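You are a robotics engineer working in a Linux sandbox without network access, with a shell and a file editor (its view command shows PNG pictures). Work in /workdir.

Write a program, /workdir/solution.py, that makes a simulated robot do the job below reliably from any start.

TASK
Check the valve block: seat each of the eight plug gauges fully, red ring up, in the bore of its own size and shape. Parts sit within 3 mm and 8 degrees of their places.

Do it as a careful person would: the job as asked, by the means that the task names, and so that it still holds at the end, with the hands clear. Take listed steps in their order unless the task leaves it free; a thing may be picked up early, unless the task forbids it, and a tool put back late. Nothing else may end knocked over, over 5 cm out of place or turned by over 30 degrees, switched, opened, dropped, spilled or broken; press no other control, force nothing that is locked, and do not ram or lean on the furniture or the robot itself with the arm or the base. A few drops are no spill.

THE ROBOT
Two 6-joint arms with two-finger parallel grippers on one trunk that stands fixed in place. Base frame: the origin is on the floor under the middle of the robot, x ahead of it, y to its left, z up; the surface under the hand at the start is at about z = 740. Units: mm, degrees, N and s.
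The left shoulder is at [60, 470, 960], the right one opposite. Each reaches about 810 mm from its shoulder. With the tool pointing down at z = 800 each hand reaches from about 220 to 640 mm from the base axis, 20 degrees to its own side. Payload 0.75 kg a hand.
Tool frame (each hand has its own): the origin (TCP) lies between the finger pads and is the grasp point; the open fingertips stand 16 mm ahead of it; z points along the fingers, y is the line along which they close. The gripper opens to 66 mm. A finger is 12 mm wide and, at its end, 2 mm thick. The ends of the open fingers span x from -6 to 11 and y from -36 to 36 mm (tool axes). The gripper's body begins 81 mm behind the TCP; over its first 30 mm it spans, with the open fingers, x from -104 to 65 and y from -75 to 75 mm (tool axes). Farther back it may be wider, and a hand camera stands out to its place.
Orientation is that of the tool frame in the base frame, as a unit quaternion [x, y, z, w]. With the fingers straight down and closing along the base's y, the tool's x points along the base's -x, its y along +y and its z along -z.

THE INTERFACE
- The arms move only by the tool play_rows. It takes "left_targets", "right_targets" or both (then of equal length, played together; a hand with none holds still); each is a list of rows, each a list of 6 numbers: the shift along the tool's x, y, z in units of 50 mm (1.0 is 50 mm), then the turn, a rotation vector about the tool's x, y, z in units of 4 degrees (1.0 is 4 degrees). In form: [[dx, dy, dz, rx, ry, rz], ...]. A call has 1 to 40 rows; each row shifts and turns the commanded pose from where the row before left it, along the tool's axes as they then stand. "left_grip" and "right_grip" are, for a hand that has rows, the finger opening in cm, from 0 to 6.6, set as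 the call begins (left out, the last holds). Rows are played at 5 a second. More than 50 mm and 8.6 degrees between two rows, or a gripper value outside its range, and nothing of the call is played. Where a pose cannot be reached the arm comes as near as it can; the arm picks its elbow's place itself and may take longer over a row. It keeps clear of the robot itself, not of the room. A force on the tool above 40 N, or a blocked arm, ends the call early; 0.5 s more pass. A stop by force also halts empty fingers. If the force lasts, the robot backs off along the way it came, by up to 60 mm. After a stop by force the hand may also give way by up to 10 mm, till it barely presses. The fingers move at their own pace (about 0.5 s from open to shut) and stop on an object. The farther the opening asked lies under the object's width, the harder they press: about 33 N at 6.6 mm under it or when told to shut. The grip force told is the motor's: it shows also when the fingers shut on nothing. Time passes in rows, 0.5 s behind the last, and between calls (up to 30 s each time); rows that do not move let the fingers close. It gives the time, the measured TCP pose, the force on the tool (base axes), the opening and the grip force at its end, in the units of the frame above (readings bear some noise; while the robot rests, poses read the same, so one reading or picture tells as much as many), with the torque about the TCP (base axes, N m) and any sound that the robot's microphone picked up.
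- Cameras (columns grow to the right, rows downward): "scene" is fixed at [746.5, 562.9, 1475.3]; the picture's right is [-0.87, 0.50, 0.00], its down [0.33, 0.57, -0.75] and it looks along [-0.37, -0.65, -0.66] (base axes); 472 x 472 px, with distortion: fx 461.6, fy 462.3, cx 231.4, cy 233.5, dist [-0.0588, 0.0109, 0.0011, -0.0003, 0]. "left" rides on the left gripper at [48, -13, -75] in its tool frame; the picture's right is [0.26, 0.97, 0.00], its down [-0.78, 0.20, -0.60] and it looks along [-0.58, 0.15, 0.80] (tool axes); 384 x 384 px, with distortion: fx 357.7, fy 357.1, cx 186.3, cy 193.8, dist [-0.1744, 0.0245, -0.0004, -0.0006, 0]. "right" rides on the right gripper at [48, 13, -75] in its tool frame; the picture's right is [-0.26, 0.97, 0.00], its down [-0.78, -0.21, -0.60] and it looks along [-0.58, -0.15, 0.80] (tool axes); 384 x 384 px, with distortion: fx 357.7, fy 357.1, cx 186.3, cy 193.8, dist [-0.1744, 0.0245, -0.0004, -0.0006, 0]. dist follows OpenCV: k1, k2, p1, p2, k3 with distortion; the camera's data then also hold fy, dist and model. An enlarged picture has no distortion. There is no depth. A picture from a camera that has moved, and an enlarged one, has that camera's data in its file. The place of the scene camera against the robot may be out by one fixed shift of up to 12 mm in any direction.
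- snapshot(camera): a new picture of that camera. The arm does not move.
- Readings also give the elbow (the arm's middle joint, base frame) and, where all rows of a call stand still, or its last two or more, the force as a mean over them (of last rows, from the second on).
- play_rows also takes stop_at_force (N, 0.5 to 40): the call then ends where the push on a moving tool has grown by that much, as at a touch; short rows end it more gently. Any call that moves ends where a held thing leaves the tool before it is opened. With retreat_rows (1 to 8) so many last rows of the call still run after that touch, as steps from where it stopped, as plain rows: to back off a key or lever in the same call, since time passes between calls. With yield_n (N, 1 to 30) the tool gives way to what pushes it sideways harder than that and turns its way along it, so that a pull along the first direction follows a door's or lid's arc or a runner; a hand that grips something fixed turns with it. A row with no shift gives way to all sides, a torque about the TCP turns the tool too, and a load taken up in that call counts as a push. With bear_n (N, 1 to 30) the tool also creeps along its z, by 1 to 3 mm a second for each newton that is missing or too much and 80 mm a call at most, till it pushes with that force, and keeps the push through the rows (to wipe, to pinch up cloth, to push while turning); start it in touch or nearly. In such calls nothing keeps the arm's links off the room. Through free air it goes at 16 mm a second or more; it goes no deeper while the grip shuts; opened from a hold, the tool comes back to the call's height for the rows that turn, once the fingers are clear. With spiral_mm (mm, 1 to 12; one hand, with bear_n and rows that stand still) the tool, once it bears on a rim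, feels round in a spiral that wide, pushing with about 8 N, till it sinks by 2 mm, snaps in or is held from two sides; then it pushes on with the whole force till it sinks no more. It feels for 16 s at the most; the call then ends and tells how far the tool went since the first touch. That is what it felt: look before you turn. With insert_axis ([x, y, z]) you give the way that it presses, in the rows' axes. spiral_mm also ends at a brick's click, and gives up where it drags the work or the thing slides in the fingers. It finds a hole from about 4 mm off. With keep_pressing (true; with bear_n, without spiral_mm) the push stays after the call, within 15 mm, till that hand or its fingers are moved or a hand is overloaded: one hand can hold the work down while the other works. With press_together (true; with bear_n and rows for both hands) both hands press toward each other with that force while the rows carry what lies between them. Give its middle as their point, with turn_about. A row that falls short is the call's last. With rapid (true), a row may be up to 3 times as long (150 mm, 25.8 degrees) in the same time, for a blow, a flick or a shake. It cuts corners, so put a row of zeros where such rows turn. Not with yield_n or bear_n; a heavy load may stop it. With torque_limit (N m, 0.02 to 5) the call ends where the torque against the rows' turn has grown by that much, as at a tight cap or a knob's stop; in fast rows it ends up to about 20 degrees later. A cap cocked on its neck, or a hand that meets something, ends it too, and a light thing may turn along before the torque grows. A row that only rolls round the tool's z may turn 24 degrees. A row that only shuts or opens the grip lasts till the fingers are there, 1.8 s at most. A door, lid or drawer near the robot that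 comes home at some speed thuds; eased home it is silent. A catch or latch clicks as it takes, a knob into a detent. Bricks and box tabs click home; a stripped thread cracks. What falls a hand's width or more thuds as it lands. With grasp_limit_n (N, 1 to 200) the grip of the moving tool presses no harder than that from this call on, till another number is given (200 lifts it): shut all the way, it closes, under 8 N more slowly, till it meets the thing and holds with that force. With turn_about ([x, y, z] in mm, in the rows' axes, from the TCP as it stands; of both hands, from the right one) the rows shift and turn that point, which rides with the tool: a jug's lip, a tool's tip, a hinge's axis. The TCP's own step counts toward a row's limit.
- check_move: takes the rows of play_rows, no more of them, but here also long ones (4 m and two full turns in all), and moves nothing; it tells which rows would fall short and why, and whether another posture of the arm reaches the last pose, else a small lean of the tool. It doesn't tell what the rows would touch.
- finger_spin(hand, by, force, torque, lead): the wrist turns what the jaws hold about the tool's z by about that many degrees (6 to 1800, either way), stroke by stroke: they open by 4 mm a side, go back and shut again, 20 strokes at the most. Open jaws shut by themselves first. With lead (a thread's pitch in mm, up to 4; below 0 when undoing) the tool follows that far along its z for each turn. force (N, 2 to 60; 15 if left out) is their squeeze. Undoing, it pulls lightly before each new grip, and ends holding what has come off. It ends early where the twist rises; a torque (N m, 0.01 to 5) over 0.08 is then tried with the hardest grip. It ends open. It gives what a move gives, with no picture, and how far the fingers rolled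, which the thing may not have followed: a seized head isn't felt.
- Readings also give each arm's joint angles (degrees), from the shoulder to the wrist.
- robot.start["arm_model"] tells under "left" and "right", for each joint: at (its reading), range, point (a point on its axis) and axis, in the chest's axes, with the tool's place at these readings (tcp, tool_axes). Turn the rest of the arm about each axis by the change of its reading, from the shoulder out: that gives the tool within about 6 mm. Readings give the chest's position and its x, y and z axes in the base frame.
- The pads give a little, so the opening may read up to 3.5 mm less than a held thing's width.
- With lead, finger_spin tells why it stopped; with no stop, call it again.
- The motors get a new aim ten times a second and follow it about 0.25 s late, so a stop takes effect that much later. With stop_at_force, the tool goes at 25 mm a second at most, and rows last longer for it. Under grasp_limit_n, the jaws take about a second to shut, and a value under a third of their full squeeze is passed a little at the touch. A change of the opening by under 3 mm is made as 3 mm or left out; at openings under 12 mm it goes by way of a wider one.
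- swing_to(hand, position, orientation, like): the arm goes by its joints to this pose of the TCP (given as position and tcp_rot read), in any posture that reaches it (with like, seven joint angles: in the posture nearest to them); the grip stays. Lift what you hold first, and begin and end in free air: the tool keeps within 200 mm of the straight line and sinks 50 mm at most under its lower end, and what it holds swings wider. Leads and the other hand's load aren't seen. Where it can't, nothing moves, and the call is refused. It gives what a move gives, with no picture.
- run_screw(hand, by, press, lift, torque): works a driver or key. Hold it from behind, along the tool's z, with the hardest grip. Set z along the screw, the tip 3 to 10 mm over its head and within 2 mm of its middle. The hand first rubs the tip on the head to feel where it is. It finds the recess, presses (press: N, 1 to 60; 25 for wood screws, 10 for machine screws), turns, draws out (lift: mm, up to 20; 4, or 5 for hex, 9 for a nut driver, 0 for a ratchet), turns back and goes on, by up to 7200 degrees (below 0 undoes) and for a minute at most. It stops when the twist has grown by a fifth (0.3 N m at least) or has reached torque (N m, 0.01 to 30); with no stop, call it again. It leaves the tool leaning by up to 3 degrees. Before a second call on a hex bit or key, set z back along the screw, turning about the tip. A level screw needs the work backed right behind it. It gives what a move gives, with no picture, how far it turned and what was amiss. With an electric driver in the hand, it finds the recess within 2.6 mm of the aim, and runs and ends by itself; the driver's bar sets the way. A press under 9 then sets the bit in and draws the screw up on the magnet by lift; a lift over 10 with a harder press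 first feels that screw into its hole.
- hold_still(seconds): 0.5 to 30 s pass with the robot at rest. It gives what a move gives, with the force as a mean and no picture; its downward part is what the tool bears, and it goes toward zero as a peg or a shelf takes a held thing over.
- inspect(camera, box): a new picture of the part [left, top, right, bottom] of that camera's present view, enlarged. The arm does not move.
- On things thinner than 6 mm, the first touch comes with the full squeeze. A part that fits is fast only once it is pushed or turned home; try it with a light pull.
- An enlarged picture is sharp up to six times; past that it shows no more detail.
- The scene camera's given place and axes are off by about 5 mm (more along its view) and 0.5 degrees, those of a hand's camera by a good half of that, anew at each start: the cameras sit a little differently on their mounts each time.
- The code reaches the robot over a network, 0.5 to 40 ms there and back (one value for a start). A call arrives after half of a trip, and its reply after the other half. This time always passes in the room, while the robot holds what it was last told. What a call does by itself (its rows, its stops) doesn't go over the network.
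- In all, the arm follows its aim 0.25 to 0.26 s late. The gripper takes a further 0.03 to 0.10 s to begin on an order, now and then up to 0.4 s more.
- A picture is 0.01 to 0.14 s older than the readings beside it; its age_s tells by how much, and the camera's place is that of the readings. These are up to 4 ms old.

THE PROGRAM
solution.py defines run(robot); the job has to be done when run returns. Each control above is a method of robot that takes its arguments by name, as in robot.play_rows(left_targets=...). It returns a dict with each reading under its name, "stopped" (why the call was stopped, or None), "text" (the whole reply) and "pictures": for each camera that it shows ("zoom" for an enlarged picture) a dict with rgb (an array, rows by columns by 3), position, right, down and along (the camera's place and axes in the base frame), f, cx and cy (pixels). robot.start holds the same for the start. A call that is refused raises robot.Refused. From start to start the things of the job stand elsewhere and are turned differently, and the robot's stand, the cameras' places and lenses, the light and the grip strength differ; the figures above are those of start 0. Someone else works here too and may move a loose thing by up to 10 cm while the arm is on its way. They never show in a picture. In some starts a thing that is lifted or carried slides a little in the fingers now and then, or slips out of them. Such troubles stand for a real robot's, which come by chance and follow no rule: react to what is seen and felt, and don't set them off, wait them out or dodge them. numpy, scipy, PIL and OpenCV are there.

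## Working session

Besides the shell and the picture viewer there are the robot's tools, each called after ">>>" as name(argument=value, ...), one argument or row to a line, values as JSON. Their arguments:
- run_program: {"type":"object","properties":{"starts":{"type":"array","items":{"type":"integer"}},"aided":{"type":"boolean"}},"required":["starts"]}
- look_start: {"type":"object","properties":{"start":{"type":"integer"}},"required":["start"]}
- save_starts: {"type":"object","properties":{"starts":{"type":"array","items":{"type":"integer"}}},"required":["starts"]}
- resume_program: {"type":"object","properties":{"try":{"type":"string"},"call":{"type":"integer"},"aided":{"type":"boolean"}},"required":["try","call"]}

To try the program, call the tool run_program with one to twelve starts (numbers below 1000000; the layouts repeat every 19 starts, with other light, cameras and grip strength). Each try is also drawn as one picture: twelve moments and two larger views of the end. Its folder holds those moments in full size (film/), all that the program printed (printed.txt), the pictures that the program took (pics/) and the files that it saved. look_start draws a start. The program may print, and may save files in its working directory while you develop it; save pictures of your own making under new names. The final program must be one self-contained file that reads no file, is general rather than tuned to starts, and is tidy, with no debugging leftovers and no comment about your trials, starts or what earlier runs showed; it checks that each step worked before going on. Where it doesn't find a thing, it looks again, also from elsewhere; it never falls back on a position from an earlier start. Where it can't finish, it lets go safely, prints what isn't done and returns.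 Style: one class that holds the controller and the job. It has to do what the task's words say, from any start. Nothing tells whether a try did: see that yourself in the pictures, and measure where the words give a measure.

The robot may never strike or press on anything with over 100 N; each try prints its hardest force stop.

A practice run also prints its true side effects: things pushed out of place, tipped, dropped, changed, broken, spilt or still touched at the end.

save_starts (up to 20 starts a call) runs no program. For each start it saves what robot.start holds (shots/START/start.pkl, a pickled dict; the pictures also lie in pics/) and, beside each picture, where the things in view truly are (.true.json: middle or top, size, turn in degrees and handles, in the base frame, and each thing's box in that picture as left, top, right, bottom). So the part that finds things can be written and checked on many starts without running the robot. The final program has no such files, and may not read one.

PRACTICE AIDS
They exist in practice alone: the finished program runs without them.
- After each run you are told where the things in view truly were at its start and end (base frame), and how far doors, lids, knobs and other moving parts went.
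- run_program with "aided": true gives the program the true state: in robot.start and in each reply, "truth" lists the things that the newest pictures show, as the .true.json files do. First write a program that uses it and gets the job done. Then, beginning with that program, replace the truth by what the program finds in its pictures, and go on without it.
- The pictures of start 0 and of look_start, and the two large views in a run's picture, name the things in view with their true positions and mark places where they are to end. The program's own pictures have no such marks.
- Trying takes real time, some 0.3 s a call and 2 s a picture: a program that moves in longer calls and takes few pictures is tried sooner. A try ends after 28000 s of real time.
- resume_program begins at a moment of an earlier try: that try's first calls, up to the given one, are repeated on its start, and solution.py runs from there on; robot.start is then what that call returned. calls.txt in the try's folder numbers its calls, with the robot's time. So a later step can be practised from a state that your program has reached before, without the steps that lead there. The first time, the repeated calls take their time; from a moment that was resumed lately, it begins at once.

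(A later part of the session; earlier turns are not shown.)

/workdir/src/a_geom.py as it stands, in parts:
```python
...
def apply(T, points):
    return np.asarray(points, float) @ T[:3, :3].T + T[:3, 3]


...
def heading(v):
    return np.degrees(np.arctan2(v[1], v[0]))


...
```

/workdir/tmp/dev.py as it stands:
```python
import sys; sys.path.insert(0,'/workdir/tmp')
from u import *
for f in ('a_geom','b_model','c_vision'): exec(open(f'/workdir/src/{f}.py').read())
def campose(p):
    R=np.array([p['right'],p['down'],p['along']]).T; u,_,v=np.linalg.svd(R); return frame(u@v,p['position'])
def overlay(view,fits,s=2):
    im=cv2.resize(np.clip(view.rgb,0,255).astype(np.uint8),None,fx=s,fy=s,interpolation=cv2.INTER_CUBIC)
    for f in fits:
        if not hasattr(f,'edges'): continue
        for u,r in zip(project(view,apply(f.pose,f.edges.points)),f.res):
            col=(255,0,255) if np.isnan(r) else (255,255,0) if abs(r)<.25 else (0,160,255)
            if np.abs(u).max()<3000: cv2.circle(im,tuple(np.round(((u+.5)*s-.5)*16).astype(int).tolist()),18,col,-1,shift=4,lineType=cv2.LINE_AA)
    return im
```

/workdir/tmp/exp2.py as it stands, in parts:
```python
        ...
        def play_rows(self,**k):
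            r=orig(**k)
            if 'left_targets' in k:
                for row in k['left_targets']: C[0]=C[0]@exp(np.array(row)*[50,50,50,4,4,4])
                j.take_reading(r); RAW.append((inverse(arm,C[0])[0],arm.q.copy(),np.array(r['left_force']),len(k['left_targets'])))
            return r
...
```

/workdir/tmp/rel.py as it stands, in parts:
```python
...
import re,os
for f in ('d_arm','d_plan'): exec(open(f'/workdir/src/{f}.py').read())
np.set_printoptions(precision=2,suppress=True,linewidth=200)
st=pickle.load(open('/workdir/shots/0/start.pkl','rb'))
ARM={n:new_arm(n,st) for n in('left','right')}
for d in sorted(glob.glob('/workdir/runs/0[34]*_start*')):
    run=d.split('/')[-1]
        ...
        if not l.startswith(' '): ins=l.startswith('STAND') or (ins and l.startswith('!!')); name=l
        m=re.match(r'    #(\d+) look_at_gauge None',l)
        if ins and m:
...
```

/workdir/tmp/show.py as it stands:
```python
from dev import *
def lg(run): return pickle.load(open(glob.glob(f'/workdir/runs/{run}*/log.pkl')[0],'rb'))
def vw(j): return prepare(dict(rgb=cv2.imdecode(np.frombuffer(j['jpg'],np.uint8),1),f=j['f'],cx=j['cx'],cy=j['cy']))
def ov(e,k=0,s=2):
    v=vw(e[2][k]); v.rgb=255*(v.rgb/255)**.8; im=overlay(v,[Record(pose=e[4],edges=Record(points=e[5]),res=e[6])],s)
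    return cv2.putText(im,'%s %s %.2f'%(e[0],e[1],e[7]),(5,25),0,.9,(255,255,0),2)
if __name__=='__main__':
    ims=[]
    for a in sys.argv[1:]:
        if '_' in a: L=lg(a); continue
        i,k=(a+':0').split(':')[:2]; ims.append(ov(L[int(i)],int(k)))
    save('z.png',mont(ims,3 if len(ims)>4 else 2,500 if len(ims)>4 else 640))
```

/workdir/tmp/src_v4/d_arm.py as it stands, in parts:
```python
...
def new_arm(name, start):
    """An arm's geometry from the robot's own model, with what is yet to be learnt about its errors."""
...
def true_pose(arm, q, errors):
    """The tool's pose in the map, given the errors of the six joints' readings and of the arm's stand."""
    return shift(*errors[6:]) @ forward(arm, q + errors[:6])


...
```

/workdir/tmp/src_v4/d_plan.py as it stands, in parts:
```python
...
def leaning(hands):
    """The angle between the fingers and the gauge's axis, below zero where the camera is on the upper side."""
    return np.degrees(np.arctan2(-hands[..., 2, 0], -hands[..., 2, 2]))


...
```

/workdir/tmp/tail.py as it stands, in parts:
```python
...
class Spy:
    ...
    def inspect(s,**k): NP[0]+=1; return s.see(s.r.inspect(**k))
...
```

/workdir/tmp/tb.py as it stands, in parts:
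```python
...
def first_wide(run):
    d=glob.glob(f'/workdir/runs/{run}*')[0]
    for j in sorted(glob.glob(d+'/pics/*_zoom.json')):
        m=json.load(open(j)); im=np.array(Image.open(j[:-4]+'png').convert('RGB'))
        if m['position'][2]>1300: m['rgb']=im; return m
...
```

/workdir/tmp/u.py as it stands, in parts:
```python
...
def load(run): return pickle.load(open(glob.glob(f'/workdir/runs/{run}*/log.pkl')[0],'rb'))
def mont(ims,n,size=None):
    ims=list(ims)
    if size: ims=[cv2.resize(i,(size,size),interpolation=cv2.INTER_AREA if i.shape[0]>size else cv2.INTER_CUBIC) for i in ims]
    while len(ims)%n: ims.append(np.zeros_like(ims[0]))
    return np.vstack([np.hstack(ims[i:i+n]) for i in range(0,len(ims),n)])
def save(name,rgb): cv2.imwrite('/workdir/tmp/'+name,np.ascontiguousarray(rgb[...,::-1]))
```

>>> resume_program(
  try="045_start73",
  call=491,
  aided=true,
)

```text
start 73: the program ran to its end; ended at 448 s after 8 calls; force stops 0; side effects: none; picture: runs/047_start73/film.png
truly, at the start (base frame, mm): square plug gauge middle [286.0, 273.0, 781.0], turned -125.0 degrees; small round plug gauge middle [533.0, 346.0, 781.0], turned -65.0 degrees; triangle plug gauge middle [598.0, 91.0, 781.0], turned -58.0 degrees; large round plug gauge middle [530.0, 148.0, 781.0], turned 25.0 degrees; medium round plug gauge middle [367.0, -124.0, 781.0], turned 117.0 degrees; flat plug gauge middle [330.0, 53.0, 781.0], turned -134.0 degrees; hexagon plug gauge middle [644.0, 179.0, 781.0], turned -79.0 degrees; half round plug gauge middle [626.0, 31.0, 781.0], turned 62.0 degrees; gauge holder middle [458.0, -67.0, 748.0], turned -90.0 degrees; gauge holder middle [458.0, 243.0, 748.0], turned -90.0 degrees; valve block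 middle [448.0, 88.0, 753.0], turned -90.0 degrees; brown mailer right inner wall middle [390.0, 470.0, 741.0], turned to 0.0 degrees (shut 90.0, open 0.0); gauge block case middle [553.0, 428.0, 752.0], turned -4.0 degrees; brown mailer right wall top middle [390.0, 497.0, 741.0], turned to 0.0 degrees (shut 90.0, open 0.0); brown mailer right outer wall middle [390.0, 525.0, 741.0], turned to -0.0 degrees (shut 90.0, open 0.0); brown mailer right back ear middle [465.0, 531.0, 741.0], turned to 0.0 degrees (shut 90.0, open 0.0)
truly, at the end (base frame, mm): square plug gauge middle [471.0, 19.0, 789.0], turned 120.0 degrees; triangle plug gauge middle [471.0, 157.0, 789.0], turned -50.0 degrees; large round plug gauge middle [425.0, 157.0, 789.0], turned 16.0 degrees; medium round plug gauge middle [471.0, 65.0, 789.0], turned 133.0 degrees; hexagon plug gauge middle [425.0, 19.0, 789.0], turned -70.0 degrees; half round plug gauge middle [557.0, 135.0, 781.0], turned 20.0 degrees; valve block middle [448.0, 88.0, 753.0], turned -90.0 degrees; gauge holder middle [457.0, 244.0, 748.0], turned -90.0 degrees; vee block middle [758.0, 68.0, 757.0], turned -86.0 degrees; gauge holder middle [458.0, -67.0, 748.0], turned -90.0 degrees; vee block middle [763.0, -22.0, 757.0], turned -97.0 degrees; gauge block case middle [553.0, 428.0, 752.0], turned -4.0 degrees; setting ring middle [851.0, 129.0, 748.0], turned -86.0 degrees; setting ring middle [857.0, 208.0, 747.0], turned -104.0 degrees; setting ring middle [863.0, 46.0, 749.0], turned -69.0 degrees; setting ring middle [857.0, -41.0, 750.0], turned -97.0 degrees
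truly, parts that move: brown mailer right inner wall turns from 90 (shut) to 0 (open) degrees: 0 at the start, 0 to 0 on the way, 0 at the end; brown mailer right wall top turns from 90 (shut) to 0 (open) degrees: 0 at the start, 0 to 0 on the way, 0 at the end; brown mailer right outer wall turns from 90 (shut) to 0 (open) degrees: -0 at the start, -0 to -0 on the way, -0 at the end; brown mailer right back ear turns from 90 (shut) to 0 (open) degrees: 0 at the start, 0 to 0 on the way, 0 at the end
[561.3, 141.0, 817.4] [16.1, 59.8, 0.0, 60.7, 70.0, 70.3, -121.0] [-6.7, 1.8, 3.1] 22.4
before [{'centre': [557.0, 135.0, 781.0], 'yaw': 20.0, 'tilt': 0, 'foot_top_z': [740.0, 822.0]}]
[561.7, 141.0, 817.5] [16.1, 59.8, 0.0, 60.7, 70.1, 70.2, -121.4] [-2.7, 0.6, 2.3] 26.2
2.6 [{'centre': [557.0, 135.0, 781.0], 'yaw': 20.0, 'tilt': 0, 'foot_top_z': [740.0, 822.0]}]
[561.7, 141.2, 817.2] [16.1, 59.8, 0.0, 60.8, 70.0, 70.2, -121.4] [-2.0, 0.8, 1.8] 30.4
3.0 [{'centre': [557.0, 135.0, 781.0], 'yaw': 20.0, 'tilt': 0, 'foot_top_z': [740.0, 822.0]}]
[562.0, 141.1, 817.2] [16.1, 59.8, 0.0, 60.7, 70.2, 70.2, -121.5] [-3.6, 1.0, 2.4] 48.3
4.8 [{'centre': [557.0, 135.0, 781.0], 'yaw': 20.0, 'tilt': 0, 'foot_top_z': [740.0, 822.0]}]
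```

```bash
cd /workdir; cat > solution.py <<'E'
import numpy as np
def run(robot):
    def tr(tag):
        r=robot.inspect(camera='left',box=[0,0,384,384])
        print(tag,[{k:v for k,v in t.items() if k not in('name','box','size')} for t in r.get('truth',[]) or [] if 'half' in t['name']])
    def pr(r): print(r['left_position'],r['left_joint angles'],r['left_force'],r['left_finger_gap'])
    for g in ((4.8,) if robot.start['t']<500 else (2.6,4.8)):
        pr(robot.play_rows(left_targets=[[0]*6]*6,left_grip=g)); tr(g)
E
```

```text
(no output)
```

>>> resume_program(
  try="045_start73",
  call=490,
  aided=true,
)

```text
start 73: the program ran to its end; ended at 445 s after 2 calls; force stops 0; side effects: none; picture: runs/048_start73/film.png
truly, at the start (base frame, mm): square plug gauge middle [286.0, 273.0, 781.0], turned -125.0 degrees; small round plug gauge middle [533.0, 346.0, 781.0], turned -65.0 degrees; triangle plug gauge middle [598.0, 91.0, 781.0], turned -58.0 degrees; large round plug gauge middle [530.0, 148.0, 781.0], turned 25.0 degrees; medium round plug gauge middle [367.0, -124.0, 781.0], turned 117.0 degrees; flat plug gauge middle [330.0, 53.0, 781.0], turned -134.0 degrees; hexagon plug gauge middle [644.0, 179.0, 781.0], turned -79.0 degrees; half round plug gauge middle [626.0, 31.0, 781.0], turned 62.0 degrees; gauge holder middle [458.0, -67.0, 748.0], turned -90.0 degrees; gauge holder middle [458.0, 243.0, 748.0], turned -90.0 degrees; valve block middle [448.0, 88.0, 753.0], turned -90.0 degrees; brown mailer right inner wall middle [390.0, 470.0, 741.0], turned to 0.0 degrees (shut 90.0, open 0.0); gauge block case middle [553.0, 428.0, 752.0], turned -4.0 degrees; brown mailer right wall top middle [390.0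, 497.0, 741.0], turned to 0.0 degrees (shut 90.0, open 0.0); brown mailer right outer wall middle [390.0, 525.0, 741.0], turned to -0.0 degrees (shut 90.0, open 0.0); brown mailer right back ear middle [465.0, 531.0, 741.0], turned to 0.0 degrees (shut 90.0, open 0.0)
truly, at the end (base frame, mm): square plug gauge middle [471.0, 19.0, 789.0], turned 120.0 degrees; small round plug gauge middle [425.0, 65.0, 789.0], turned -110.0 degrees; triangle plug gauge middle [471.0, 157.0, 789.0], turned -50.0 degrees; large round plug gauge middle [425.0, 157.0, 789.0], turned 16.0 degrees; medium round plug gauge middle [471.0, 65.0, 789.0], turned 133.0 degrees; hexagon plug gauge middle [425.0, 19.0, 789.0], turned -70.0 degrees; half round plug gauge middle [556.0, 135.0, 781.0], turned 20.0 degrees; valve block middle [448.0, 88.0, 753.0], turned -90.0 degrees; gauge holder middle [457.0, 244.0, 748.0], turned -90.0 degrees; vee block middle [758.0, 68.0, 757.0], turned -86.0 degrees; gauge holder middle [458.0, -67.0, 748.0], turned -90.0 degrees; vee block middle [763.0, -22.0, 757.0], turned -97.0 degrees; gauge block case middle [553.0, 428.0, 752.0], turned -4.0 degrees; setting ring middle [851.0, 129.0, 748.0], turned -86.0 degrees; setting ring middle [857.0, 208.0, 747.0], turned -104.0 degrees; setting ring middle [863.0, 46.0, 749.0], turned -69.0 degrees
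truly, parts that move: brown mailer right inner wall turns from 90 (shut) to 0 (open) degrees: 0 at the start, 0 to 0 on the way, 0 at the end; brown mailer right wall top turns from 90 (shut) to 0 (open) degrees: 0 at the start, 0 to 0 on the way, 0 at the end; brown mailer right outer wall turns from 90 (shut) to 0 (open) degrees: -0 at the start, -0 to -0 on the way, -0 at the end; brown mailer right back ear turns from 90 (shut) to 0 (open) degrees: 0 at the start, 0 to 0 on the way, 0 at the end; brown mailer right front ear turns from 90 (shut) to 0 (open) degrees: -0 at the start, -0 to -0 on the way, -0 at the end; brown mailer back wall turns from 90 (shut) to 0 (open) degrees: -0 at the start, -0 to -0 on the way, -0 at the end; brown mailer right lid wing turns from 90 (shut) to 0 (open) degrees: 0 at the start, 0 to 0 on the way, 0 at the end
[561.6, 141.0, 817.4] [16.1, 59.8, 0.0, 60.8, 70.1, 70.2, -121.4] [-3.6, 0.4, 2.3] 48.3
4.8 [{'centre': [556.0, 135.0, 781.0], 'yaw': 20.0, 'tilt': 0, 'foot_top_z': [740.0, 822.0]}]
```

>>> resume_program(
  try="045_start73",
  call=767,
  aided=true,
)

```text
start 73: the program ran to its end; ended at 733 s after 4 calls; force stops 0; side effects: none; picture: runs/049_start73/film.png
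truly, at the start (base frame, mm): square plug gauge middle [286.0, 273.0, 781.0], turned -125.0 degrees; small round plug gauge middle [533.0, 346.0, 781.0], turned -65.0 degrees; triangle plug gauge middle [598.0, 91.0, 781.0], turned -58.0 degrees; large round plug gauge middle [530.0, 148.0, 781.0], turned 25.0 degrees; medium round plug gauge middle [367.0, -124.0, 781.0], turned 117.0 degrees; flat plug gauge middle [330.0, 53.0, 781.0], turned -134.0 degrees; hexagon plug gauge middle [644.0, 179.0, 781.0], turned -79.0 degrees; half round plug gauge middle [626.0, 31.0, 781.0], turned 62.0 degrees; gauge holder middle [458.0, -67.0, 748.0], turned -90.0 degrees; gauge holder middle [458.0, 243.0, 748.0], turned -90.0 degrees; valve block middle [448.0, 88.0, 753.0], turned -90.0 degrees; brown mailer right inner wall middle [390.0, 470.0, 741.0], turned to 0.0 degrees (shut 90.0, open 0.0); gauge block case middle [553.0, 428.0, 752.0], turned -4.0 degrees; brown mailer right wall top middle [390.0, 497.0, 741.0], turned to 0.0 degrees (shut 90.0, open 0.0); brown mailer right outer wall middle [390.0, 525.0, 741.0], turned to -0.0 degrees (shut 90.0, open 0.0); brown mailer right back ear middle [465.0, 531.0, 741.0], turned to 0.0 degrees (shut 90.0, open 0.0)
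truly, at the end (base frame, mm): square plug gauge middle [471.0, 19.0, 789.0], turned 120.0 degrees; small round plug gauge middle [425.0, 65.0, 789.0], turned -110.0 degrees; triangle plug gauge middle [471.0, 157.0, 789.0], turned -50.0 degrees; large round plug gauge middle [425.0, 157.0, 789.0], turned 16.0 degrees; medium round plug gauge middle [471.0, 65.0, 789.0], turned 133.0 degrees; flat plug gauge middle [425.0, 111.0, 789.0], turned -35.0 degrees; hexagon plug gauge middle [425.0, 19.0, 789.0], turned -70.0 degrees; half round plug gauge middle [718.0, 86.0, 752.0], turned 148.0 degrees; valve block middle [448.0, 88.0, 753.0], turned -90.0 degrees; gauge holder middle [457.0, 245.0, 748.0], turned -89.0 degrees; vee block middle [758.0, 68.0, 757.0], turned -86.0 degrees; gauge holder middle [458.0, -67.0, 748.0], turned -90.0 degrees; vee block middle [763.0, -22.0, 757.0], turned -97.0 degrees; gauge block case middle [553.0, 428.0, 752.0], turned -4.0 degrees; setting ring middle [851.0, 129.0, 748.0], turned -86.0 degrees; setting ring middle [857.0, 208.0, 747.0], turned -104.0 degrees
truly, parts that move: brown mailer right inner wall turns from 90 (shut) to 0 (open) degrees: 0 at the start, 0 to 0 on the way, 0 at the end; brown mailer right wall top turns from 90 (shut) to 0 (open) degrees: 0 at the start, 0 to 0 on the way, 0 at the end; brown mailer right outer wall turns from 90 (shut) to 0 (open) degrees: -0 at the start, -0 to -0 on the way, -0 at the end; brown mailer right back ear turns from 90 (shut) to 0 (open) degrees: 0 at the start, 0 to 0 on the way, 0 at the end; brown mailer right front ear turns from 90 (shut) to 0 (open) degrees: -0 at the start, -0 to -0 on the way, -0 at the end; brown mailer right lid wing turns from 90 (shut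) to 0 (open) degrees: 0 at the start, 0 to 0 on the way, 0 at the end
[558.3, 141.5, 813.1] [20.1, 51.8, 0.0, 67.8, 55.0, 56.9, -105.6] [-4.2, 2.4, 2.1] 26.2
2.6 [{'centre': [557.0, 141.0, 781.0], 'yaw': 166.0, 'tilt': 4, 'foot_top_z': [739.0, 823.0]}]
[558.5, 141.3, 813.2] [20.1, 51.8, 0.0, 67.8, 55.2, 56.9, -105.8] [2.2, -1.0, 2.4] 48.3
4.8 [{'centre': [718.0, 86.0, 752.0], 'yaw': 148.0, 'tilt': 90, 'foot_top_z': [738.0, 765.0]}]
```

```bash
cd /workdir; cat runs/045_start73/pics/*.json | head -c 600; echo; ls runs/045_start73/pics | grep -c true; cat > solution.py <<'E'
import numpy as np
def run(robot):
    def tr(tag):
        r=robot.inspect(camera='left',box=[0,0,384,384])
        print(tag,[{k:v for k,v in t.items() if k not in('name','box','size')} for t in r.get('truth',[]) or [] if 'half' in t['name']])
    tr('before')
    robot.play_rows(left_targets=[[0]*6]*6,left_grip=2.6); tr('2.6')
    robot.play_rows(left_targets=[[0]*6]*6,left_grip=0); tr('0')
E
grep -n "^PICK half round left lean 45" -A24 runs/045_start73/trace.txt | cut -c1-170
```

```text
{"position": [347.0, 257.0, 1089.6], "right": [-0.2567, 0.9663, 0.0169], "down": [0.7842, 0.198, 0.588], "along": [0.5648, 0.1642, -0.8087], "f": 357.7, "cx": 186.3, "cy": 193.8, "fy": 357.1, "dist": [-0.1744, 0.0245, -0.0004, -0.0006, 0], "model": "radial", "age_s": 0.109}{"position": [300.0, -43.9, 1072.6], "right": [0.248, 0.9686, -0.0206], "down": [0.7853, -0.1885, 0.5897], "along": [0.5673, -0.1625, -0.8074], "f": 357.7, "cx": 186.3, "cy": 193.8, "fy": 357.1, "dist": [-0.1744, 0.0245, -0.0004, -0.0006, 0], "model": "radial", "age_s": 0.108}{"position": [305.3, 781.6, 1334.1], "right": [-0
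0
449:PICK half round left lean 45 az 4 [663.6 109.5 740. ] t=694 c=738
450-    #293 look_at_gauge None n101 s0.83 c0.83 [ 2.8  0.7 -1.1 -0.2 -0.4  0. ]
451-    #294 rate_kinds flat n267 s0.58 c0.78 [-0.2 -0.2  0.3  0.4  0.3  6.7]
452-    #295 rate_kinds half round n249 s0.79 c0.80 [ 0.1  0.1 -0.   0.1 -0.1 -2. ]
453-    #296 rate_kinds triangle n229 s0.55 c0.79 [-0.2  0.   0.5 -0.  -0.7 -7.2]
454-    #297 look_at_gauge None n57 s0.86 c0.87 [-1.5 -0.6  1.3  0.   0.3 -0. ]
455-    #298 look_at_gauge half round n126 s0.91 c0.91 [-0.1 -0.  -0.2 -0.1  0.2 -0.9]
456-    #299 look_at_gauge None n101 s0.85 c0.85 [-0.1  0.1 -0.2 -0.   0.1  0. ]
457-    #300 look_at_gauge half round n192 s0.83 c0.86 [ 0.1  0.  -0.  -0.  -0.   0.4]
458-    play 748 5 push   gap 22.4
459-    #301 measure_grip half round n176 s0.84 c0.86 [ 0.3  0.3 -0.   0.3  0.2  1.2]
460-STAND half round [555.  117.6 740. ] t=713 c=750
461-    play 753 4 free tip [ 0.  -0.8 25.9 -0.1 -0.  -0.1]  
462-    #302 measure_grip half round n180 s0.78 c0.81 [ 0.  -0.1 -0.  -0.1 -0.2 -1.6]
463-    play 758 1 stroke tip [-1.5 -0.9  3.5 -0.2  0.4 -0. ]  
464-    play 759 3 push tip [-0.5  2.   1.2  0.1 -0.1  0.2] OFF [-3.6  2.  -3.7 -0.2 -0.1 -0.1] q [-20.1  52.2  66.8 -55.1  57.5 105.6] 
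465-    #303 measure_grip half round n182 s0.82 c0.82 [-0.  -0.2  0.  -0.1  0.  -0.1]
466-    play 764 1 stroke tip [-2.3  0.3  1.7 -0.   0.6  0.3]  
467-    #304 measure_grip half round n182 s0.84 c0.84 [ 0. -0.  0. -0. -0. -0.]
468-    play 767 1 push tip [-1.8  0.3  1.4  0.   0.4  0.2]  
469-    #305 measure_grip half round n182 s0.84 c0.85 [-0. -0. -0. -0.  0.  0.]
470-    #306 look_at_gauge None n103 s0.00 c0.00 [0. 0. 0. 0. 0. 0.]
471-!! look_at_gauge a gauge isn't where it was
472-SURVEY t=731 c=770
473-    #307 find_block block n400 s0.63 c0.94 [-0.1  1.3  1.  -0.2 -0.1 -0. ]
```

>>> resume_program(
  try="045_start73",
  call=767,
  aided=true,
)

```text
start 73: the program ran to its end; ended at 733 s after 5 calls; force stops 0; side effects: plug gauge half round is still touched; picture: runs/050_start73/film.png
truly, at the start (base frame, mm): square plug gauge middle [286.0, 273.0, 781.0], turned -125.0 degrees; small round plug gauge middle [533.0, 346.0, 781.0], turned -65.0 degrees; triangle plug gauge middle [598.0, 91.0, 781.0], turned -58.0 degrees; large round plug gauge middle [530.0, 148.0, 781.0], turned 25.0 degrees; medium round plug gauge middle [367.0, -124.0, 781.0], turned 117.0 degrees; flat plug gauge middle [330.0, 53.0, 781.0], turned -134.0 degrees; hexagon plug gauge middle [644.0, 179.0, 781.0], turned -79.0 degrees; half round plug gauge middle [626.0, 31.0, 781.0], turned 62.0 degrees; gauge holder middle [458.0, -67.0, 748.0], turned -90.0 degrees; gauge holder middle [458.0, 243.0, 748.0], turned -90.0 degrees; valve block middle [448.0, 88.0, 753.0], turned -90.0 degrees; brown mailer right inner wall middle [390.0, 470.0, 741.0], turned to 0.0 degrees (shut 90.0, open 0.0); gauge block case middle [553.0, 428.0, 752.0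], turned -4.0 degrees; brown mailer right wall top middle [390.0, 497.0, 741.0], turned to 0.0 degrees (shut 90.0, open 0.0); brown mailer right outer wall middle [390.0, 525.0, 741.0], turned to -0.0 degrees (shut 90.0, open 0.0); brown mailer right back ear middle [465.0, 531.0, 741.0], turned to 0.0 degrees (shut 90.0, open 0.0)
truly, at the end (base frame, mm): square plug gauge middle [471.0, 19.0, 789.0], turned 120.0 degrees; small round plug gauge middle [425.0, 65.0, 789.0], turned -110.0 degrees; triangle plug gauge middle [471.0, 157.0, 789.0], turned -50.0 degrees; large round plug gauge middle [425.0, 157.0, 789.0], turned 16.0 degrees; medium round plug gauge middle [471.0, 65.0, 789.0], turned 133.0 degrees; flat plug gauge middle [425.0, 111.0, 789.0], turned -35.0 degrees; hexagon plug gauge middle [425.0, 19.0, 789.0], turned -70.0 degrees; half round plug gauge middle [555.0, 141.0, 781.0], turned 166.0 degrees; valve block middle [448.0, 88.0, 753.0], turned -90.0 degrees; gauge holder middle [457.0, 244.0, 748.0], turned -90.0 degrees; vee block middle [758.0, 68.0, 757.0], turned -86.0 degrees; gauge holder middle [458.0, -67.0, 748.0], turned -90.0 degrees; vee block middle [763.0, -22.0, 757.0], turned -97.0 degrees; gauge block case middle [553.0, 428.0, 752.0], turned -4.0 degrees; setting ring middle [851.0, 129.0, 748.0], turned -86.0 degrees; setting ring middle [857.0, 208.0, 747.0], turned -104.0 degrees
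truly, parts that move: brown mailer right inner wall turns from 90 (shut) to 0 (open) degrees: 0 at the start, 0 to 0 on the way, 0 at the end; brown mailer right wall top turns from 90 (shut) to 0 (open) degrees: 0 at the start, 0 to 0 on the way, 0 at the end; brown mailer right outer wall turns from 90 (shut) to 0 (open) degrees: -0 at the start, -0 to -0 on the way, -0 at the end; brown mailer right back ear turns from 90 (shut) to 0 (open) degrees: 0 at the start, 0 to 0 on the way, 0 at the end
before [{'centre': [556.0, 138.0, 781.0], 'yaw': 166.0, 'tilt': 1, 'foot_top_z': [740.0, 822.0]}]
2.6 [{'centre': [557.0, 141.0, 781.0], 'yaw': 166.0, 'tilt': 4, 'foot_top_z': [739.0, 823.0]}]
0 [{'centre': [555.0, 141.0, 781.0], 'yaw': 166.0, 'tilt': 4, 'foot_top_z': [739.0, 823.0]}]
```

```bash
cd /workdir/tmp; cat > rel2.py <<'E'
from show import *
import re,os
for f in ('d_arm','d_plan'): exec(open(f'/workdir/src/{f}.py').read())
np.set_printoptions(precision=1,suppress=True,linewidth=200)
st=pickle.load(open('/workdir/shots/0/start.pkl','rb'))
ARM={n:new_arm(n,st) for n in('left','right')}
R=[]
for d in sorted(glob.glob('/workdir/runs/'+sys.argv[1]+'*_start*')):
    run=d.split('/')[-1]
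    if not os.path.exists(d+'/trace.txt'): continue
    T=open(d+'/trace.txt').read().split('\n')
    if not any(l.startswith('STAND') for l in T): continue
    try: L=pickle.load(open(d+'/log.pkl','rb'))
    except Exception as e: continue
    ins=False
    for l in T:
        if not l.startswith(' '): ins=l.startswith('STAND') or (ins and l.startswith('!!')); zs=[]
        m=re.search(r'(stroke|push) tip \[([^\]]*)',l)
        if m: zs.append((m[1],np.array(m[2].split(),float)))
        m=re.match(r'    #(\d+) look_at_gauge None',l)
        if ins and m:
            i=int(m[1]); a,b=L[i-1],L[i]; ins=False
            if b[8]<.45: continue
            k=[x[3] is not None for x in a[9]].index(True); A,B=a[9][k],b[9][k]; arm=ARM[A[0]]
            ta,tb=true_pose(arm,A[4],A[5]),true_pose(arm,B[4],A[5]); h=inv(A[3]); Rh=rz(heading(h[:3,1])-90).T
            jump=Rh@(apply(inv(b[4])@a[4],[0,0,61])-[0,0,61]); rot=Rh@log(inv(b[4])@a[4])[3:]
            read=rz(heading(ta[:3,1])-90).T@(tb-ta)[:3,3]
            last=[j for j,z in enumerate(zs) if z[0]=='stroke'][-1]
            R.append([leaning(h),abs(A[4][3]),*jump,*rot[:2],*read,zs[last][1][2]-zs[-1][1][2],np.hypot(*(zs[last][1][:2]-zs[-1][1][:2]))])
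R=np.array(R); np.save('rel.npy',R)
print(len(R)); print('lean roll jump(f,s,u) rot(2) read(f,s,u) pushed slid')
for q in (5,25,50,75,95): print(q,np.percentile(R,q,0))
h=np.hypot(R[:,2],R[:,3]); print('horizontal jump',np.percentile(h,[50,75,90,97,100]))
print(R[np.argsort(-h)[:14]])
for lo,hi in((0,15),(15,40),(40,90)): s=(R[:,1]>=lo)&(R[:,1]<hi); print('roll',lo,s.sum(),np.percentile(h[s],[50,90]))
for lo,hi in((-9,1),(1,2),(2,9)): s=(R[:,10]>=lo)&(R[:,10]<hi); print('pushed',lo,s.sum(),np.percentile(h[s],[50,90]),R[s,4].mean())
E
python3 rel2.py '0[34]'
```

```text
112
lean roll jump(f,s,u) rot(2) read(f,s,u) pushed slid
5 [10.2  0.4 -1.  -1.2 -1.6 -0.6 -0.4 -0.9 -0.8 -1.8  0.8  0.1]
25 [29.5  1.8 -0.2 -0.3 -0.8 -0.3 -0.1 -0.2 -0.2 -0.9  1.4  0.3]
50 [45.   5.8  0.4  0.2 -0.2 -0.   0.2  0.2  0.1 -0.3  1.8  0.5]
75 [57.1 26.5  1.   0.8  0.3  0.2  0.4  0.6  0.7  0.1  2.3  0.8]
95 [65.3 53.7  2.   1.7  1.1  0.5  1.3  1.2  1.3  1.   2.7  1.4]
horizontal jump [ 1.   1.7  2.1  2.9 11.5]
[[ 25.4  15.    0.7 -11.5  -2.7  10.8   1.   -0.2   0.2  -1.5   1.8   0.4]
 [ 63.5  24.    7.9   0.6   1.1  -0.5  13.5   0.7   0.7   1.    2.6   1.8]
 [ 64.7   2.9   1.7   3.8   1.5  -1.6   0.1   1.1   2.    1.4   1.8   0.1]
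 [ 64.4   0.2  -0.2   3.   -1.1   0.3   0.3  -0.2   2.8  -1.1   1.6   1.3]
 [ 55.3   0.7   0.1   2.8  -0.2  -0.5  -0.1   0.3   2.2  -0.2   2.2   1.3]
 [ 56.1  51.1   1.4   1.9   0.4  -0.1   2.   -0.9   1.2   0.3   1.1   0.3]
 [ 16.5   9.1   1.8   1.3  -0.9  -0.5   0.5   1.    1.   -1.4   1.6   0.5]
 [ 18.7   6.4   2.1  -0.4  -1.9  -0.3   0.6   1.   -0.8  -1.9   1.8   0.2]
 [ 44.2  28.1   2.1  -0.5  -1.2  -0.3   0.8   0.9  -0.9  -1.3   2.5   0.2]
 [ 44.9  44.6   1.2   1.8  -1.6  -0.5   0.6   0.4   0.9  -1.5   0.8   0.9]
 [ 10.7   3.5  -1.8  -1.1  -1.4  -0.    0.1  -1.5  -0.8  -2.2   2.4   0.2]
 [ 55.5  53.8   1.7  -1.2   0.1  -0.6   1.3  -0.1  -1.3  -0.1   1.1   0.7]
 [ 57.6   1.9   2.1  -0.1   1.    0.    0.5   1.5   0.    1.    1.5   0.6]
 [ 65.2   3.6   1.5   1.4   1.3  -0.4   0.    0.9   0.8   1.3   1.3   0.2]]
roll 0 71 [1.  2.1]
roll 15 26 [0.9 2.1]
roll 40 15 [1.5 2.1]
pushed -9 9 [0.8 2. ] -0.032190819397812556
pushed 1 55 [1.2 2.2] -0.14200811065439223
pushed 2 48 [0.9 2. ] -0.40523585629939723
```

```bash
cd /workdir/runs; grep -v "^    " 045_start72/trace.txt | cut -c1-130 | awk '{ if ($1=="G" && $0 ~ /truth ok/ && $0 ~ /tilt 0$/) next; print}' | grep -v "^SURVEY\|released" | sed 's/  block .*spots/  spots/' | head -90; grep -n -A16 "^STAND None" 035_start10/trace.txt | cut -c1-130 | tail -8
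```

```text
  spots 11 clutter []
  G half round [350.4 138.8 781. ] tilt 0 margin 0.60 truth WRONG large round [ 6.7 -2.6  0. ] yaw -0 tilt 0
PICK square left lean 20 az 43 [541.6 172.5 740. ] t=34 c=45
!! check_scene something on the table has moved
  spots 7 clutter []
PICK square left lean 20 az -42 [535.2 178.5 740. ] t=75 c=83
!! check_scene something on the table has moved
  spots 6 clutter []
  G hexagon [ 482.4 -122.1  781. ] tilt 0 margin 0.61 truth WRONG half round [-10.4   8.4   0. ] yaw -9 tilt 0
  G square [276.6 -65.7 781. ] tilt 0 margin 0.40 truth WRONG flat [-7.2  9.8  0. ] yaw -11 tilt 0
  G small round [337.4   1.8 781. ] tilt 0 margin 0.75 truth WRONG triangle [19.6  8.3  0. ] yaw -18 tilt 0
PICK square left lean 25 az 61 [276.6 -65.7 740. ] t=104 c=114
!! look_at_gauge a gauge isn't where it was
  spots 6 clutter []
PICK medium round left lean 20 az 6 [332.4  60.5 740. ] t=140 c=151
SEAT medium round t=168 c=168
PICK flat left lean 15 az -5 [285.  -67.7 740. ] t=192 c=200
!! check_scene something on the table has moved
  spots 5 clutter []
  G small round [ 482.4 -122.1  781. ] tilt 0 margin 0.67 truth WRONG half round [-10.3   8.4   0. ] yaw -24 tilt 0
  G hexagon [276.6 -65.7 781. ] tilt 0 margin 0.41 truth WRONG flat [-7.2  9.8  0. ] yaw -8 tilt 0
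  G square [461.3  88.8 807. ] tilt 0 margin 0.49 truth WRONG medium round [-2.4 32.3 18. ] yaw 0 tilt 0
PICK square left lean 20 az -2 [461.3  88.8 766. ] t=216 c=229
!! look_at_gauge a gauge isn't where it was
  spots 5 clutter []
  G hexagon [276.6 -65.7 781. ] tilt 0 margin 0.39 truth WRONG flat [-7.1  9.8  0. ] yaw -8 tilt 0
  G small round [ 519.1 -104.6  781. ] tilt 0 margin 0.68 truth WRONG half round [26.4 25.9  0. ] yaw -24 tilt 0
  G square [461.6  88.  807. ] tilt 0 margin 0.50 truth WRONG medium round [-2.1 31.5 18. ] yaw -0 tilt 0
PICK square left lean 25 az -72 [461.6  88.  766. ] t=237 c=256
!! look_at_gauge a gauge isn't where it was
  spots 5 clutter []
  G small round [ 482.4 -122.2  781. ] tilt 0 margin 0.67 truth WRONG half round [-10.3   8.3   0. ] yaw -24 tilt 0
  G hexagon [276.6 -65.8 781. ] tilt 0 margin 0.43 truth WRONG flat [-7.1  9.7  0. ] yaw -8 tilt 0
  G square [461.4  88.8 807. ] tilt 0 margin 0.54 truth WRONG medium round [-2.3 32.3 18. ] yaw -0 tilt 0
PICK square left lean 25 az -17 [461.4  88.8 766. ] t=262 c=283
!! look_at_gauge a gauge isn't where it was
  spots 5 clutter []
  G hexagon [276.6 -65.8 781. ] tilt 0 margin 0.42 truth WRONG flat [-7.1  9.7  0. ] yaw -8 tilt 0
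  G small round [ 518.8 -102.9  781. ] tilt 0 margin 0.73 truth WRONG half round [26.1 27.6  0. ] yaw -24 tilt 0
  G square [461.2  89.1 807. ] tilt 0 margin 0.53 truth WRONG medium round [-2.5 32.6 18. ] yaw -0 tilt 0
PICK triangle left lean 20 az 9 [310.7   1.7 740. ] t=283 c=310
!! check_scene something on the table has moved
  spots 4 clutter []
  G small round [ 482.4 -122.1  781. ] tilt 0 margin 0.65 truth WRONG half round [-10.3   8.4   0. ] yaw -24 tilt 0
  G hexagon [276.6 -65.8 781. ] tilt 0 margin 0.45 truth WRONG flat [-7.1  9.7  0. ] yaw -8 tilt 0
  G square [459.1  88.6 807. ] tilt 0 margin 0.51 truth WRONG medium round [-4.6 32.1 18. ] yaw 0 tilt 0
PICK small round right lean 25 az 1 [ 482.4 -122.1  740. ] t=307 c=339
!! look_at_gauge a gauge isn't where it was
  spots 5 clutter []
  G hexagon [276.6 -65.7 781. ] tilt 0 margin 0.40 truth WRONG flat [-7.2  9.8  0. ] yaw -8 tilt 0
  G small round [ 515.4 -103.5  781. ] tilt 0 margin 0.71 truth WRONG half round [22.7 27.   0. ] yaw -24 tilt 0
  G square [459.2  88.1 807. ] tilt 0 margin 0.51 truth WRONG medium round [-4.5 31.6 18. ] yaw 0 tilt 0
PICK large round left lean 5 az 145 [335.6 138.8 740. ] t=331 c=366
SEAT large round t=354 c=378
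PICK triangle left lean 5 az -71 [310.7   1.7 740. ] t=376 c=410
!! check_scene something on the table has moved
  spots 4 clutter []
PICK small round left lean 25 az 2 [610.1 193.  740. ] t=420 c=447
!! play the left arm was stopped: stopped in row 6 (left hand): the held thing left the tool; the commanded pose is now the measur
!! play the gauge has left the fingers
  spots 5 clutter []
PICK small round left lean 25 az 2 [608.4 194.1 740. ] t=461 c=489
SEAT small round t=479 c=501
PICK square left lean 20 az 17 [529.5 164.  740. ] t=499 c=530
SEAT square t=515 c=542
PICK hexagon left lean 30 az 13 [625.9 125.1 740. ] t=578 c=648
SEAT hexagon t=595 c=660
PICK half round right lean 25 az 74 [ 482.4 -122.1  740. ] t=617 c=688
STAND half round [325.   77.6 740. ] t=638 c=700
PICK half round left lean 0 az -27 [317.2  85.8 740. ] t=659 c=721
!! look_at_gauge a gauge isn't where it was
  spots 2 clutter []
  G None [292.6 151.4 744.6] tilt 90 margin 0.00 truth WRONG half round [ 3.5 -2.2 -7.4] yaw 3 tilt 90
PICK None left lean -75 az 10 [322.8 123.6 744.4] t=687 c=746
LAY None t=706 c=759
  spots 3 clutter []
  G None [273.6  64.3 759.5] tilt 85 margin 0.00 truth WRONG half round [-8.5 27.7  8.5] yaw -4 tilt 90
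PICK None left lean 58 az 153 [272.   23.5 756.2] t=750 c=798
!! look_at_gauge a gauge isn't where it was
  spots 4 clutter []
  G None [285.8  33.9 743.3] tilt 90 margin 0.00 truth WRONG half round [ 3.6 -2.7 -7.7] yaw 177 tilt 90
PICK None left lean 65 az 154 [285.4  -7.1 743.4] t=781 c=825
STAND None [328.1 122.6 740. ] t=802 c=839
  spots 5 clutter []
PICK half round left lean 0 az -6 [330.5 125.9 740. ] t=857 c=902
SEAT half round t=878 c=915
PICK triangle left lean 0 az 83 [307.1  23.7 740. ] t=909 c=952
!! look_at_gauge a gauge isn't where it was
  spots 6 clutter []
PICK flat left lean 20 az -74 [269.5 -47.1 740. ] t=938 c=976
341-    #223 measure_grip None n112 s0.57 c0.57 [-1.   0.2 -0.1  0.2  0.9  0. ]
342-    #224 measure_grip None n105 s0.56 c0.56 [-11.8   0.3   2.3  -0.1  11.    0. ]
343-    #225 measure_grip None n112 s0.57 c0.57 [-0.8  0.2 -0.1  0.2  0.8 -0. ]
344-    #226 measure_grip None n105 s0.56 c0.56 [ 13.5  -0.5   3.   -0.3 -13.1   0. ]
345-    #227 measure_grip None n112 s0.57 c0.57 [-0.9  0.2 -0.1  0.3  0.9  0. ]
346-    #228 measure_grip None n101 s0.25 c0.25 [-16.1  -0.4   3.3  -1.6  12.5  -0.2]
347-    #229 measure_grip None n114 s0.40 c0.40 [-3.6  0.6  2.3  0.6  2.4 -0. ]
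348-    #230 measure_grip None n104 s0.26 c0.26 [14.2 -0.4  5.4  0.  -7.6  0. ]
```

```bash
cd /workdir/runs; grep -v "rate_kinds\|    play" 045_start72/trace.txt | cut -c1-130 | head -60; cd ../tmp; cat > sc.py <<'E'
from tb import *
ims=[]
for r in sys.argv[1:]:
    m=first_wide(r); print(r,m['position'],m['along']); ims.append(cv2.putText(m['rgb'].copy(),r,(2,22),0,.7,(255,255,0),2))
save('z.png',mont(ims,2 if len(ims)<5 else 5,700 if len(ims)<5 else 300))
E
python3 sc.py 045_start72 045_start73
```

```text
SURVEY t=0 c=0
    #0 find_block block n807 s0.12 c0.00 [-1.8  9.5 -7.6  1.  -1.1 -0.3]
    #1 find_block block n796 s0.13 c0.00 [ 0.5  1.1 -1.8 -1.  -1.4  0.9]
    #2 find_block block n800 s0.12 c0.00 [-0.5 -1.7  2.  -0.   1.  -0.3]
    #3 find_block block n799 s0.12 c0.00 [-0.6  2.3 -2.5 -0.3  0.1  0.8]
    #4 find_block block n809 s0.12 c0.00 [-0.2  7.  -4.8  1.2  1.  -0.5]
    #5 find_block block n810 s0.12 c0.00 [ -2.4  13.5 -11.    1.2   0.8   0.7]
    #6 find_block block n798 s0.10 c0.00 [ 1.2 -3.6  4.2 -1.1  0.  -1.3]
    #7 find_block block n807 s0.13 c0.00 [ -1.7  15.3 -14.8  -0.3   1.    0.2]
    #8 find_block block n798 s0.12 c0.00 [-0.1 -2.5  1.4 -0.1 -2.4  0.3]
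    #9 find_block block n787 s0.11 c0.00 [  2.3 -10.8   8.7  -1.7  -0.1   0.4]
    #10 find_block block n799 s0.14 c0.00 [-1.   7.2 -7.5 -0.1  0.5  0.6]
    #11 find_block block n800 s0.13 c0.00 [ -2.1  17.2 -16.1   1.   -2.4  -1.1]
    #12 find_block block n807 s0.12 c0.00 [ 1.1 -2.5  3.2  0.4  1.6 -0.1]
    #13 find_block block n799 s0.10 c0.00 [-1.1  7.4 -6.8 -1.3  0.3  0.3]
    #14 find_block block n808 s0.10 c0.00 [-0.1  1.6 -1.2  0.8  1.1  1.6]
    #15 find_block block n799 s0.11 c0.00 [-1.2  3.6 -3.7 -0.5 -0.2 -0. ]
    #16 find_block block n807 s0.11 c0.00 [ 0.6 -6.1  6.1  0.8 -1.  -0.4]
    #17 find_block block n708 s0.51 c0.00 [ 4.8 -2.1 -4.2 -2.5  1.9 -2.3]
    #17 find_fingers fingers n90 s0.96 c0.00 [-0.1 -0.1 -0.1 -0.   0.1 -0. ]
    #18 look_at_block block n573 s0.08 c0.00 [-1.1 -0.1  0.5 -0.1  0.1 -0.8]
    #19 <genexpr> block n540 s0.70 c0.00 [-0.4  0.4  0.6 -0.1 -0.   0. ]
    #20 <genexpr> block n540 s0.70 c0.00 [-0.3 -0.2  0.7 -2.3  1.5  1.3]
    #21 <genexpr> block n574 s0.10 c0.00 [ 2.5 -1.9 -2.2  0.8  0.2  2.1]
    #22 <genexpr> block n542 s0.13 c0.00 [-2.9  3.7  4.4 -0.7  1.3 -0.7]
    #23 <genexpr> block n575 s0.08 c0.00 [-0.5 -2.2 -1.   0.9 -1.7 -0.2]
    #24 <genexpr> block n605 s0.10 c0.00 [-0.3 -1.  -0.4  0.4 -2.5  0.6]
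    #25 <genexpr> block n628 s0.09 c0.00 [ 1.8 -3.8 -2.4  0.4 -0.8  1.7]
    #26 <genexpr> block n582 s0.08 c0.00 [-0.1  1.1 -0.3 -0.6  1.1 -1.8]
    #27 add_gauge None n104 s0.83 c0.83 [ 4.9 -1.5 -4.2  0.7  0.3 -0. ]
    #31 add_gauge None n101 s0.90 c0.90 [ 3.2 -0.6 -5.2  0.6  0.2 -0. ]
    #35 add_gauge None n102 s0.81 c0.82 [ 2.1  0.5 -3.4  0.5  0.1 -0. ]
    #39 add_gauge None n67 s0.75 c0.75 [ 28.3  -1.5   6.9   0.5 -23.9   0. ]
    #42 find_fingers fingers n89 s0.93 c0.00 [ 1.3  0.4 -0.3 -0.   0.1  0.1]
    #43 look_at_block block n684 s0.22 c0.00 [ 0.9 -1.8  1.8 -0.8  1.4 -0.4]
    #44 <genexpr> block n751 s0.76 c0.00 [-0.2 -0.2  0.4 -0.  -0.1 -0. ]
    #45 <genexpr> block n751 s0.76 c0.00 [ 0.5  0.4  0.1 -0.3 -0.5 -3.5]
    #46 <genexpr> block n751 s0.76 c0.00 [ 1.9 -1.1  0.1 -0.3 -0.5 -3.5]
    #47 <genexpr> block n735 s0.20 c0.00 [ 1.1 -1.7 -0.3  1.9  0.3  0.2]
    #48 <genexpr> block n659 s0.10 c0.00 [-0.2 -0.7 -0.1 -1.6  0.7  0.2]
    #49 <genexpr> block n704 s0.13 c0.00 [-0.5 -0.2 -0.5 -0.   1.4 -0.2]
    #50 <genexpr> block n668 s0.11 c0.00 [-2.3 -1.8  3.5 -2.  -0.2  0.1]
    #51 <genexpr> block n751 s0.77 c0.00 [ 4.2  2.9  0.1 -0.3 -0.5 -3.5]
    #52 add_gauge None n101 s0.85 c0.85 [-0.5 -0.   0.4  0.5  0.1 -0. ]
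    #56 add_gauge None n101 s0.78 c0.78 [-0.5 -0.9  0.7  0.3  0.1 -0. ]
    #60 add_gauge None n71 s0.87 c0.87 [ 0.3 -1.7  1.2  0.1  0.1 -0. ]
    #64 add_gauge None n64 s0.14 c0.13 [ 2.3 -7.8 -4.4 -3.5  5.8 -0.2]
    #65 add_gauge None n102 s0.72 c0.72 [ 25.    0.7  10.    0.4 -25.   -0. ]
  block [441.6  88.4 766. ] 3.7 spots 11 clutter []
  G hexagon [639.2 138.6 781. ] tilt 0 margin 0.45 truth ok [ 5.6 18.2  0. ] yaw 4 tilt 0
  G small round [619.7 206.2 781. ] tilt 0 margin 1.02 truth ok [ 1.1 15.8  0. ] yaw 0 tilt 0
  G square [541.6 172.5 781. ] tilt 0 margin 0.58 truth ok [ 3.  11.1  0. ] yaw 4 tilt 0
  G half round [350.4 138.8 781. ] tilt 0 margin 0.60 truth WRONG large round [ 6.7 -2.6  0. ] yaw -0 tilt 0
  G medium round [332.4  61.3 781. ] tilt 0 margin 0.49 truth ok [-8.2  3.   0. ] yaw 0 tilt 0
  G triangle [314.7   4.2 781. ] tilt 0 margin 0.63 truth ok [-3.9  1.8  0. ] yaw 4 tilt 0
  G large round [330.5 144.6 781. ] tilt 0 margin 0.77 truth ok [-13.2   3.2   0. ] yaw -0 tilt 0
  G flat [285.5 -66.3 781. ] tilt 0 margin 0.75 truth ok [0.9 0.4 0. ] yaw 4 tilt 0
PICK square left lean 20 az 43 [541.6 172.5 740. ] t=34 c=45
    #69 look_at_gauge None n102 s0.89 c0.89 [-2.8 -6.2  7.8 -0.7 -0.9 -0. ]
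!! check_scene something on the table has moved
045_start72 [-118.7, 486.2, 1371.3] [0.578, -0.5997, -0.5534]
045_start73 [305.3, 781.6, 1334.1] [0.0442, -0.8235, -0.5655]
```

View /workdir/tmp/z.png

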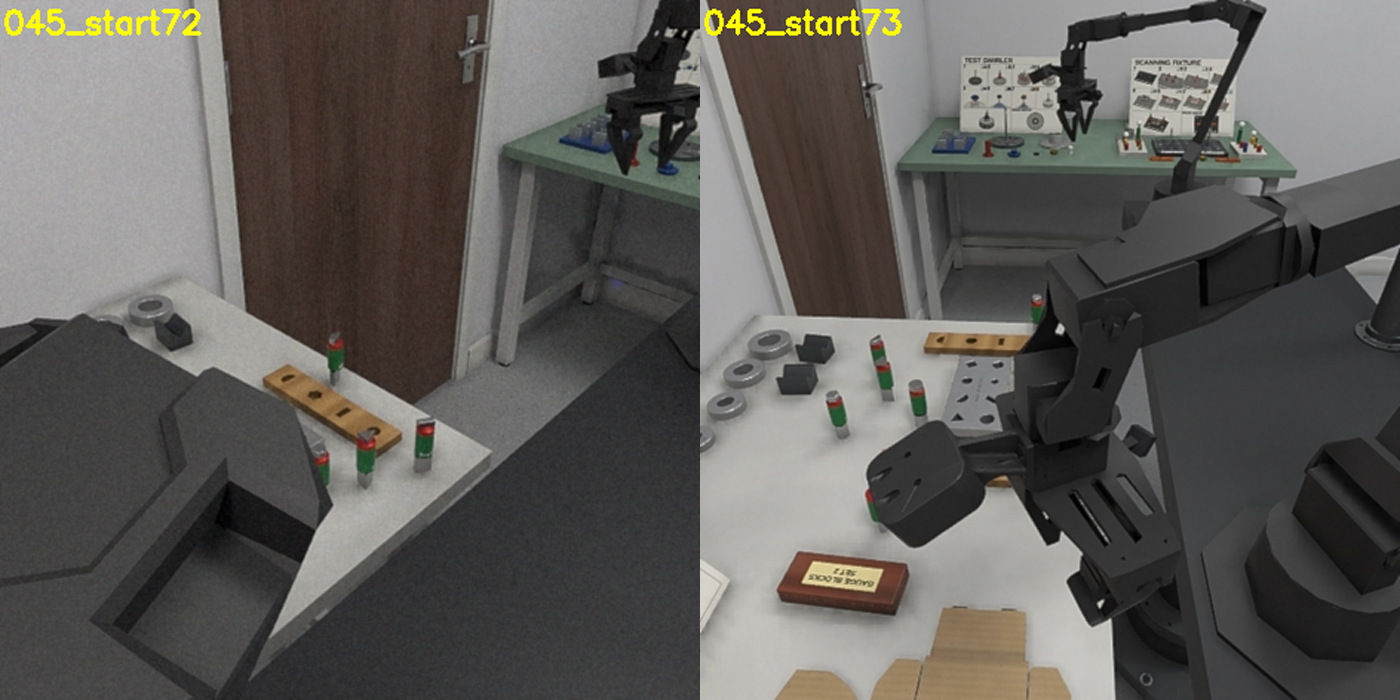

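```bash
cd /workdir/tmp; python3 - <<'E'
import glob,json,re,pickle,numpy as np
P={}
for f in glob.glob('/workdir/runs/*_start*/pics/000_scene.json')+glob.glob('/workdir/shots/*/pics/*scene.json'):
    n=int(re.search(r'(?:start|shots/)(\d+)',f)[1]); m=json.load(open(f)); P[n]=m['position']+m['along']+[m['f']]
print(len(P)); A=np.array([[n]+P[n] for n in sorted(P)]); np.save('cams.npy',A)
az=np.degrees(np.arctan2(-A[:,5],-A[:,4]))
for i in np.argsort(az): print('%d:(%d %d %d) %d'%(*A[i,:4],az[i]),end='; ')
st=pickle.load(open('/workdir/shots/0/start.pkl','rb')); print(); print(st['arm_model']['left']['range'],st['arm_model']['left']['point'])
E
ls /workdir/shots | wc -l; ls /workdir/runs/045_start72/pics | head -5
```

```text
65
51:(-154 -382 1430) -145; 11:(-191 -432 1444) -142; 59:(262 -617 1461) -102; 67:(490 -782 1320) -80; 37:(439 -678 1369) -78; 50:(553 -869 1484) -76; 14:(558 -883 1671) -72; 38:(573 -625 1456) -72; 41:(753 -1324 1719) -71; 8:(481 -473 1527) -68; 75:(628 -609 1379) -62; 68:(644 -583 1561) -62; 9:(612 -508 1531) -60; 4:(719 -747 1711) -60; 43:(704 -620 1490) -57; 30:(749 -720 1369) -56; 16:(707 -485 1362) -56; 15:(730 -319 1469) -54; 7:(689 -422 1574) -54; 74:(835 -642 1305) -52; 56:(769 -542 1351) -50; 34:(740 -350 1453) -50; 39:(723 -498 1478) -48; 42:(700 -432 1500) -45; 46:(686 -368 1523) -44; 69:(806 -278 1454) -44; 63:(794 -493 1506) -43; 71:(772 -325 1547) -40; 52:(732 -296 1588) -36; 23:(704 -277 1600) -32; 40:(767 -185 1606) -23; 54:(819 -34 1573) -13; 70:(809 141 1602) 21; 53:(794 222 1542) 28; 61:(707 366 1595) 36; 45:(870 277 1511) 36; 19:(869 377 1539) 41; 48:(753 271 1512) 42; 12:(743 469 1521) 44; 3:(701 318 1506) 46; 58:(716 389 1521) 47; 55:(701 160 1559) 47; 10:(716 302 1510) 47; 31:(657 452 1580) 50; 2:(782 493 1415) 52; 66:(723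 410 1408) 56; 21:(709 493 1475) 56; 64:(722 477 1399) 59; 13:(687 468 1533) 60; 0:(746 562 1475) 60; 18:(707 582 1327) 60; 65:(649 614 1432) 60; 57:(762 626 1387) 61; 5:(569 405 1524) 61; 26:(863 826 1501) 63; 1:(595 581 1398) 64; 49:(641 537 1401) 64; 17:(668 432 1346) 65; 60:(623 521 1314) 66; 6:(628 616 1336) 68; 47:(625 488 1366) 68; 44:(615 627 1324) 69; 62:(343 411 1558) 87; 73:(305 781 1334) 93; 72:(-118 486 1371) 133; 
[[-175.0, 175.0], [-104.0, 70.0], [0.0, 0.0], [2.0, 178.0], [-175.0, 175.0], [-105.0, 126.0], [-175.0, 175.0]] [[60.0, 470.0, -48.0], [60.0, 470.0, 0.0], [60.0, 470.0, 0.0], [165.4, 328.3, 249.7], [284.8, 167.9, 256.5], [344.4, 87.8, 260.0], [343.0, 89.8, 155.3]]
19
000_left.json
000_left.png
000_right.json
000_right.png
000_scene.json
```

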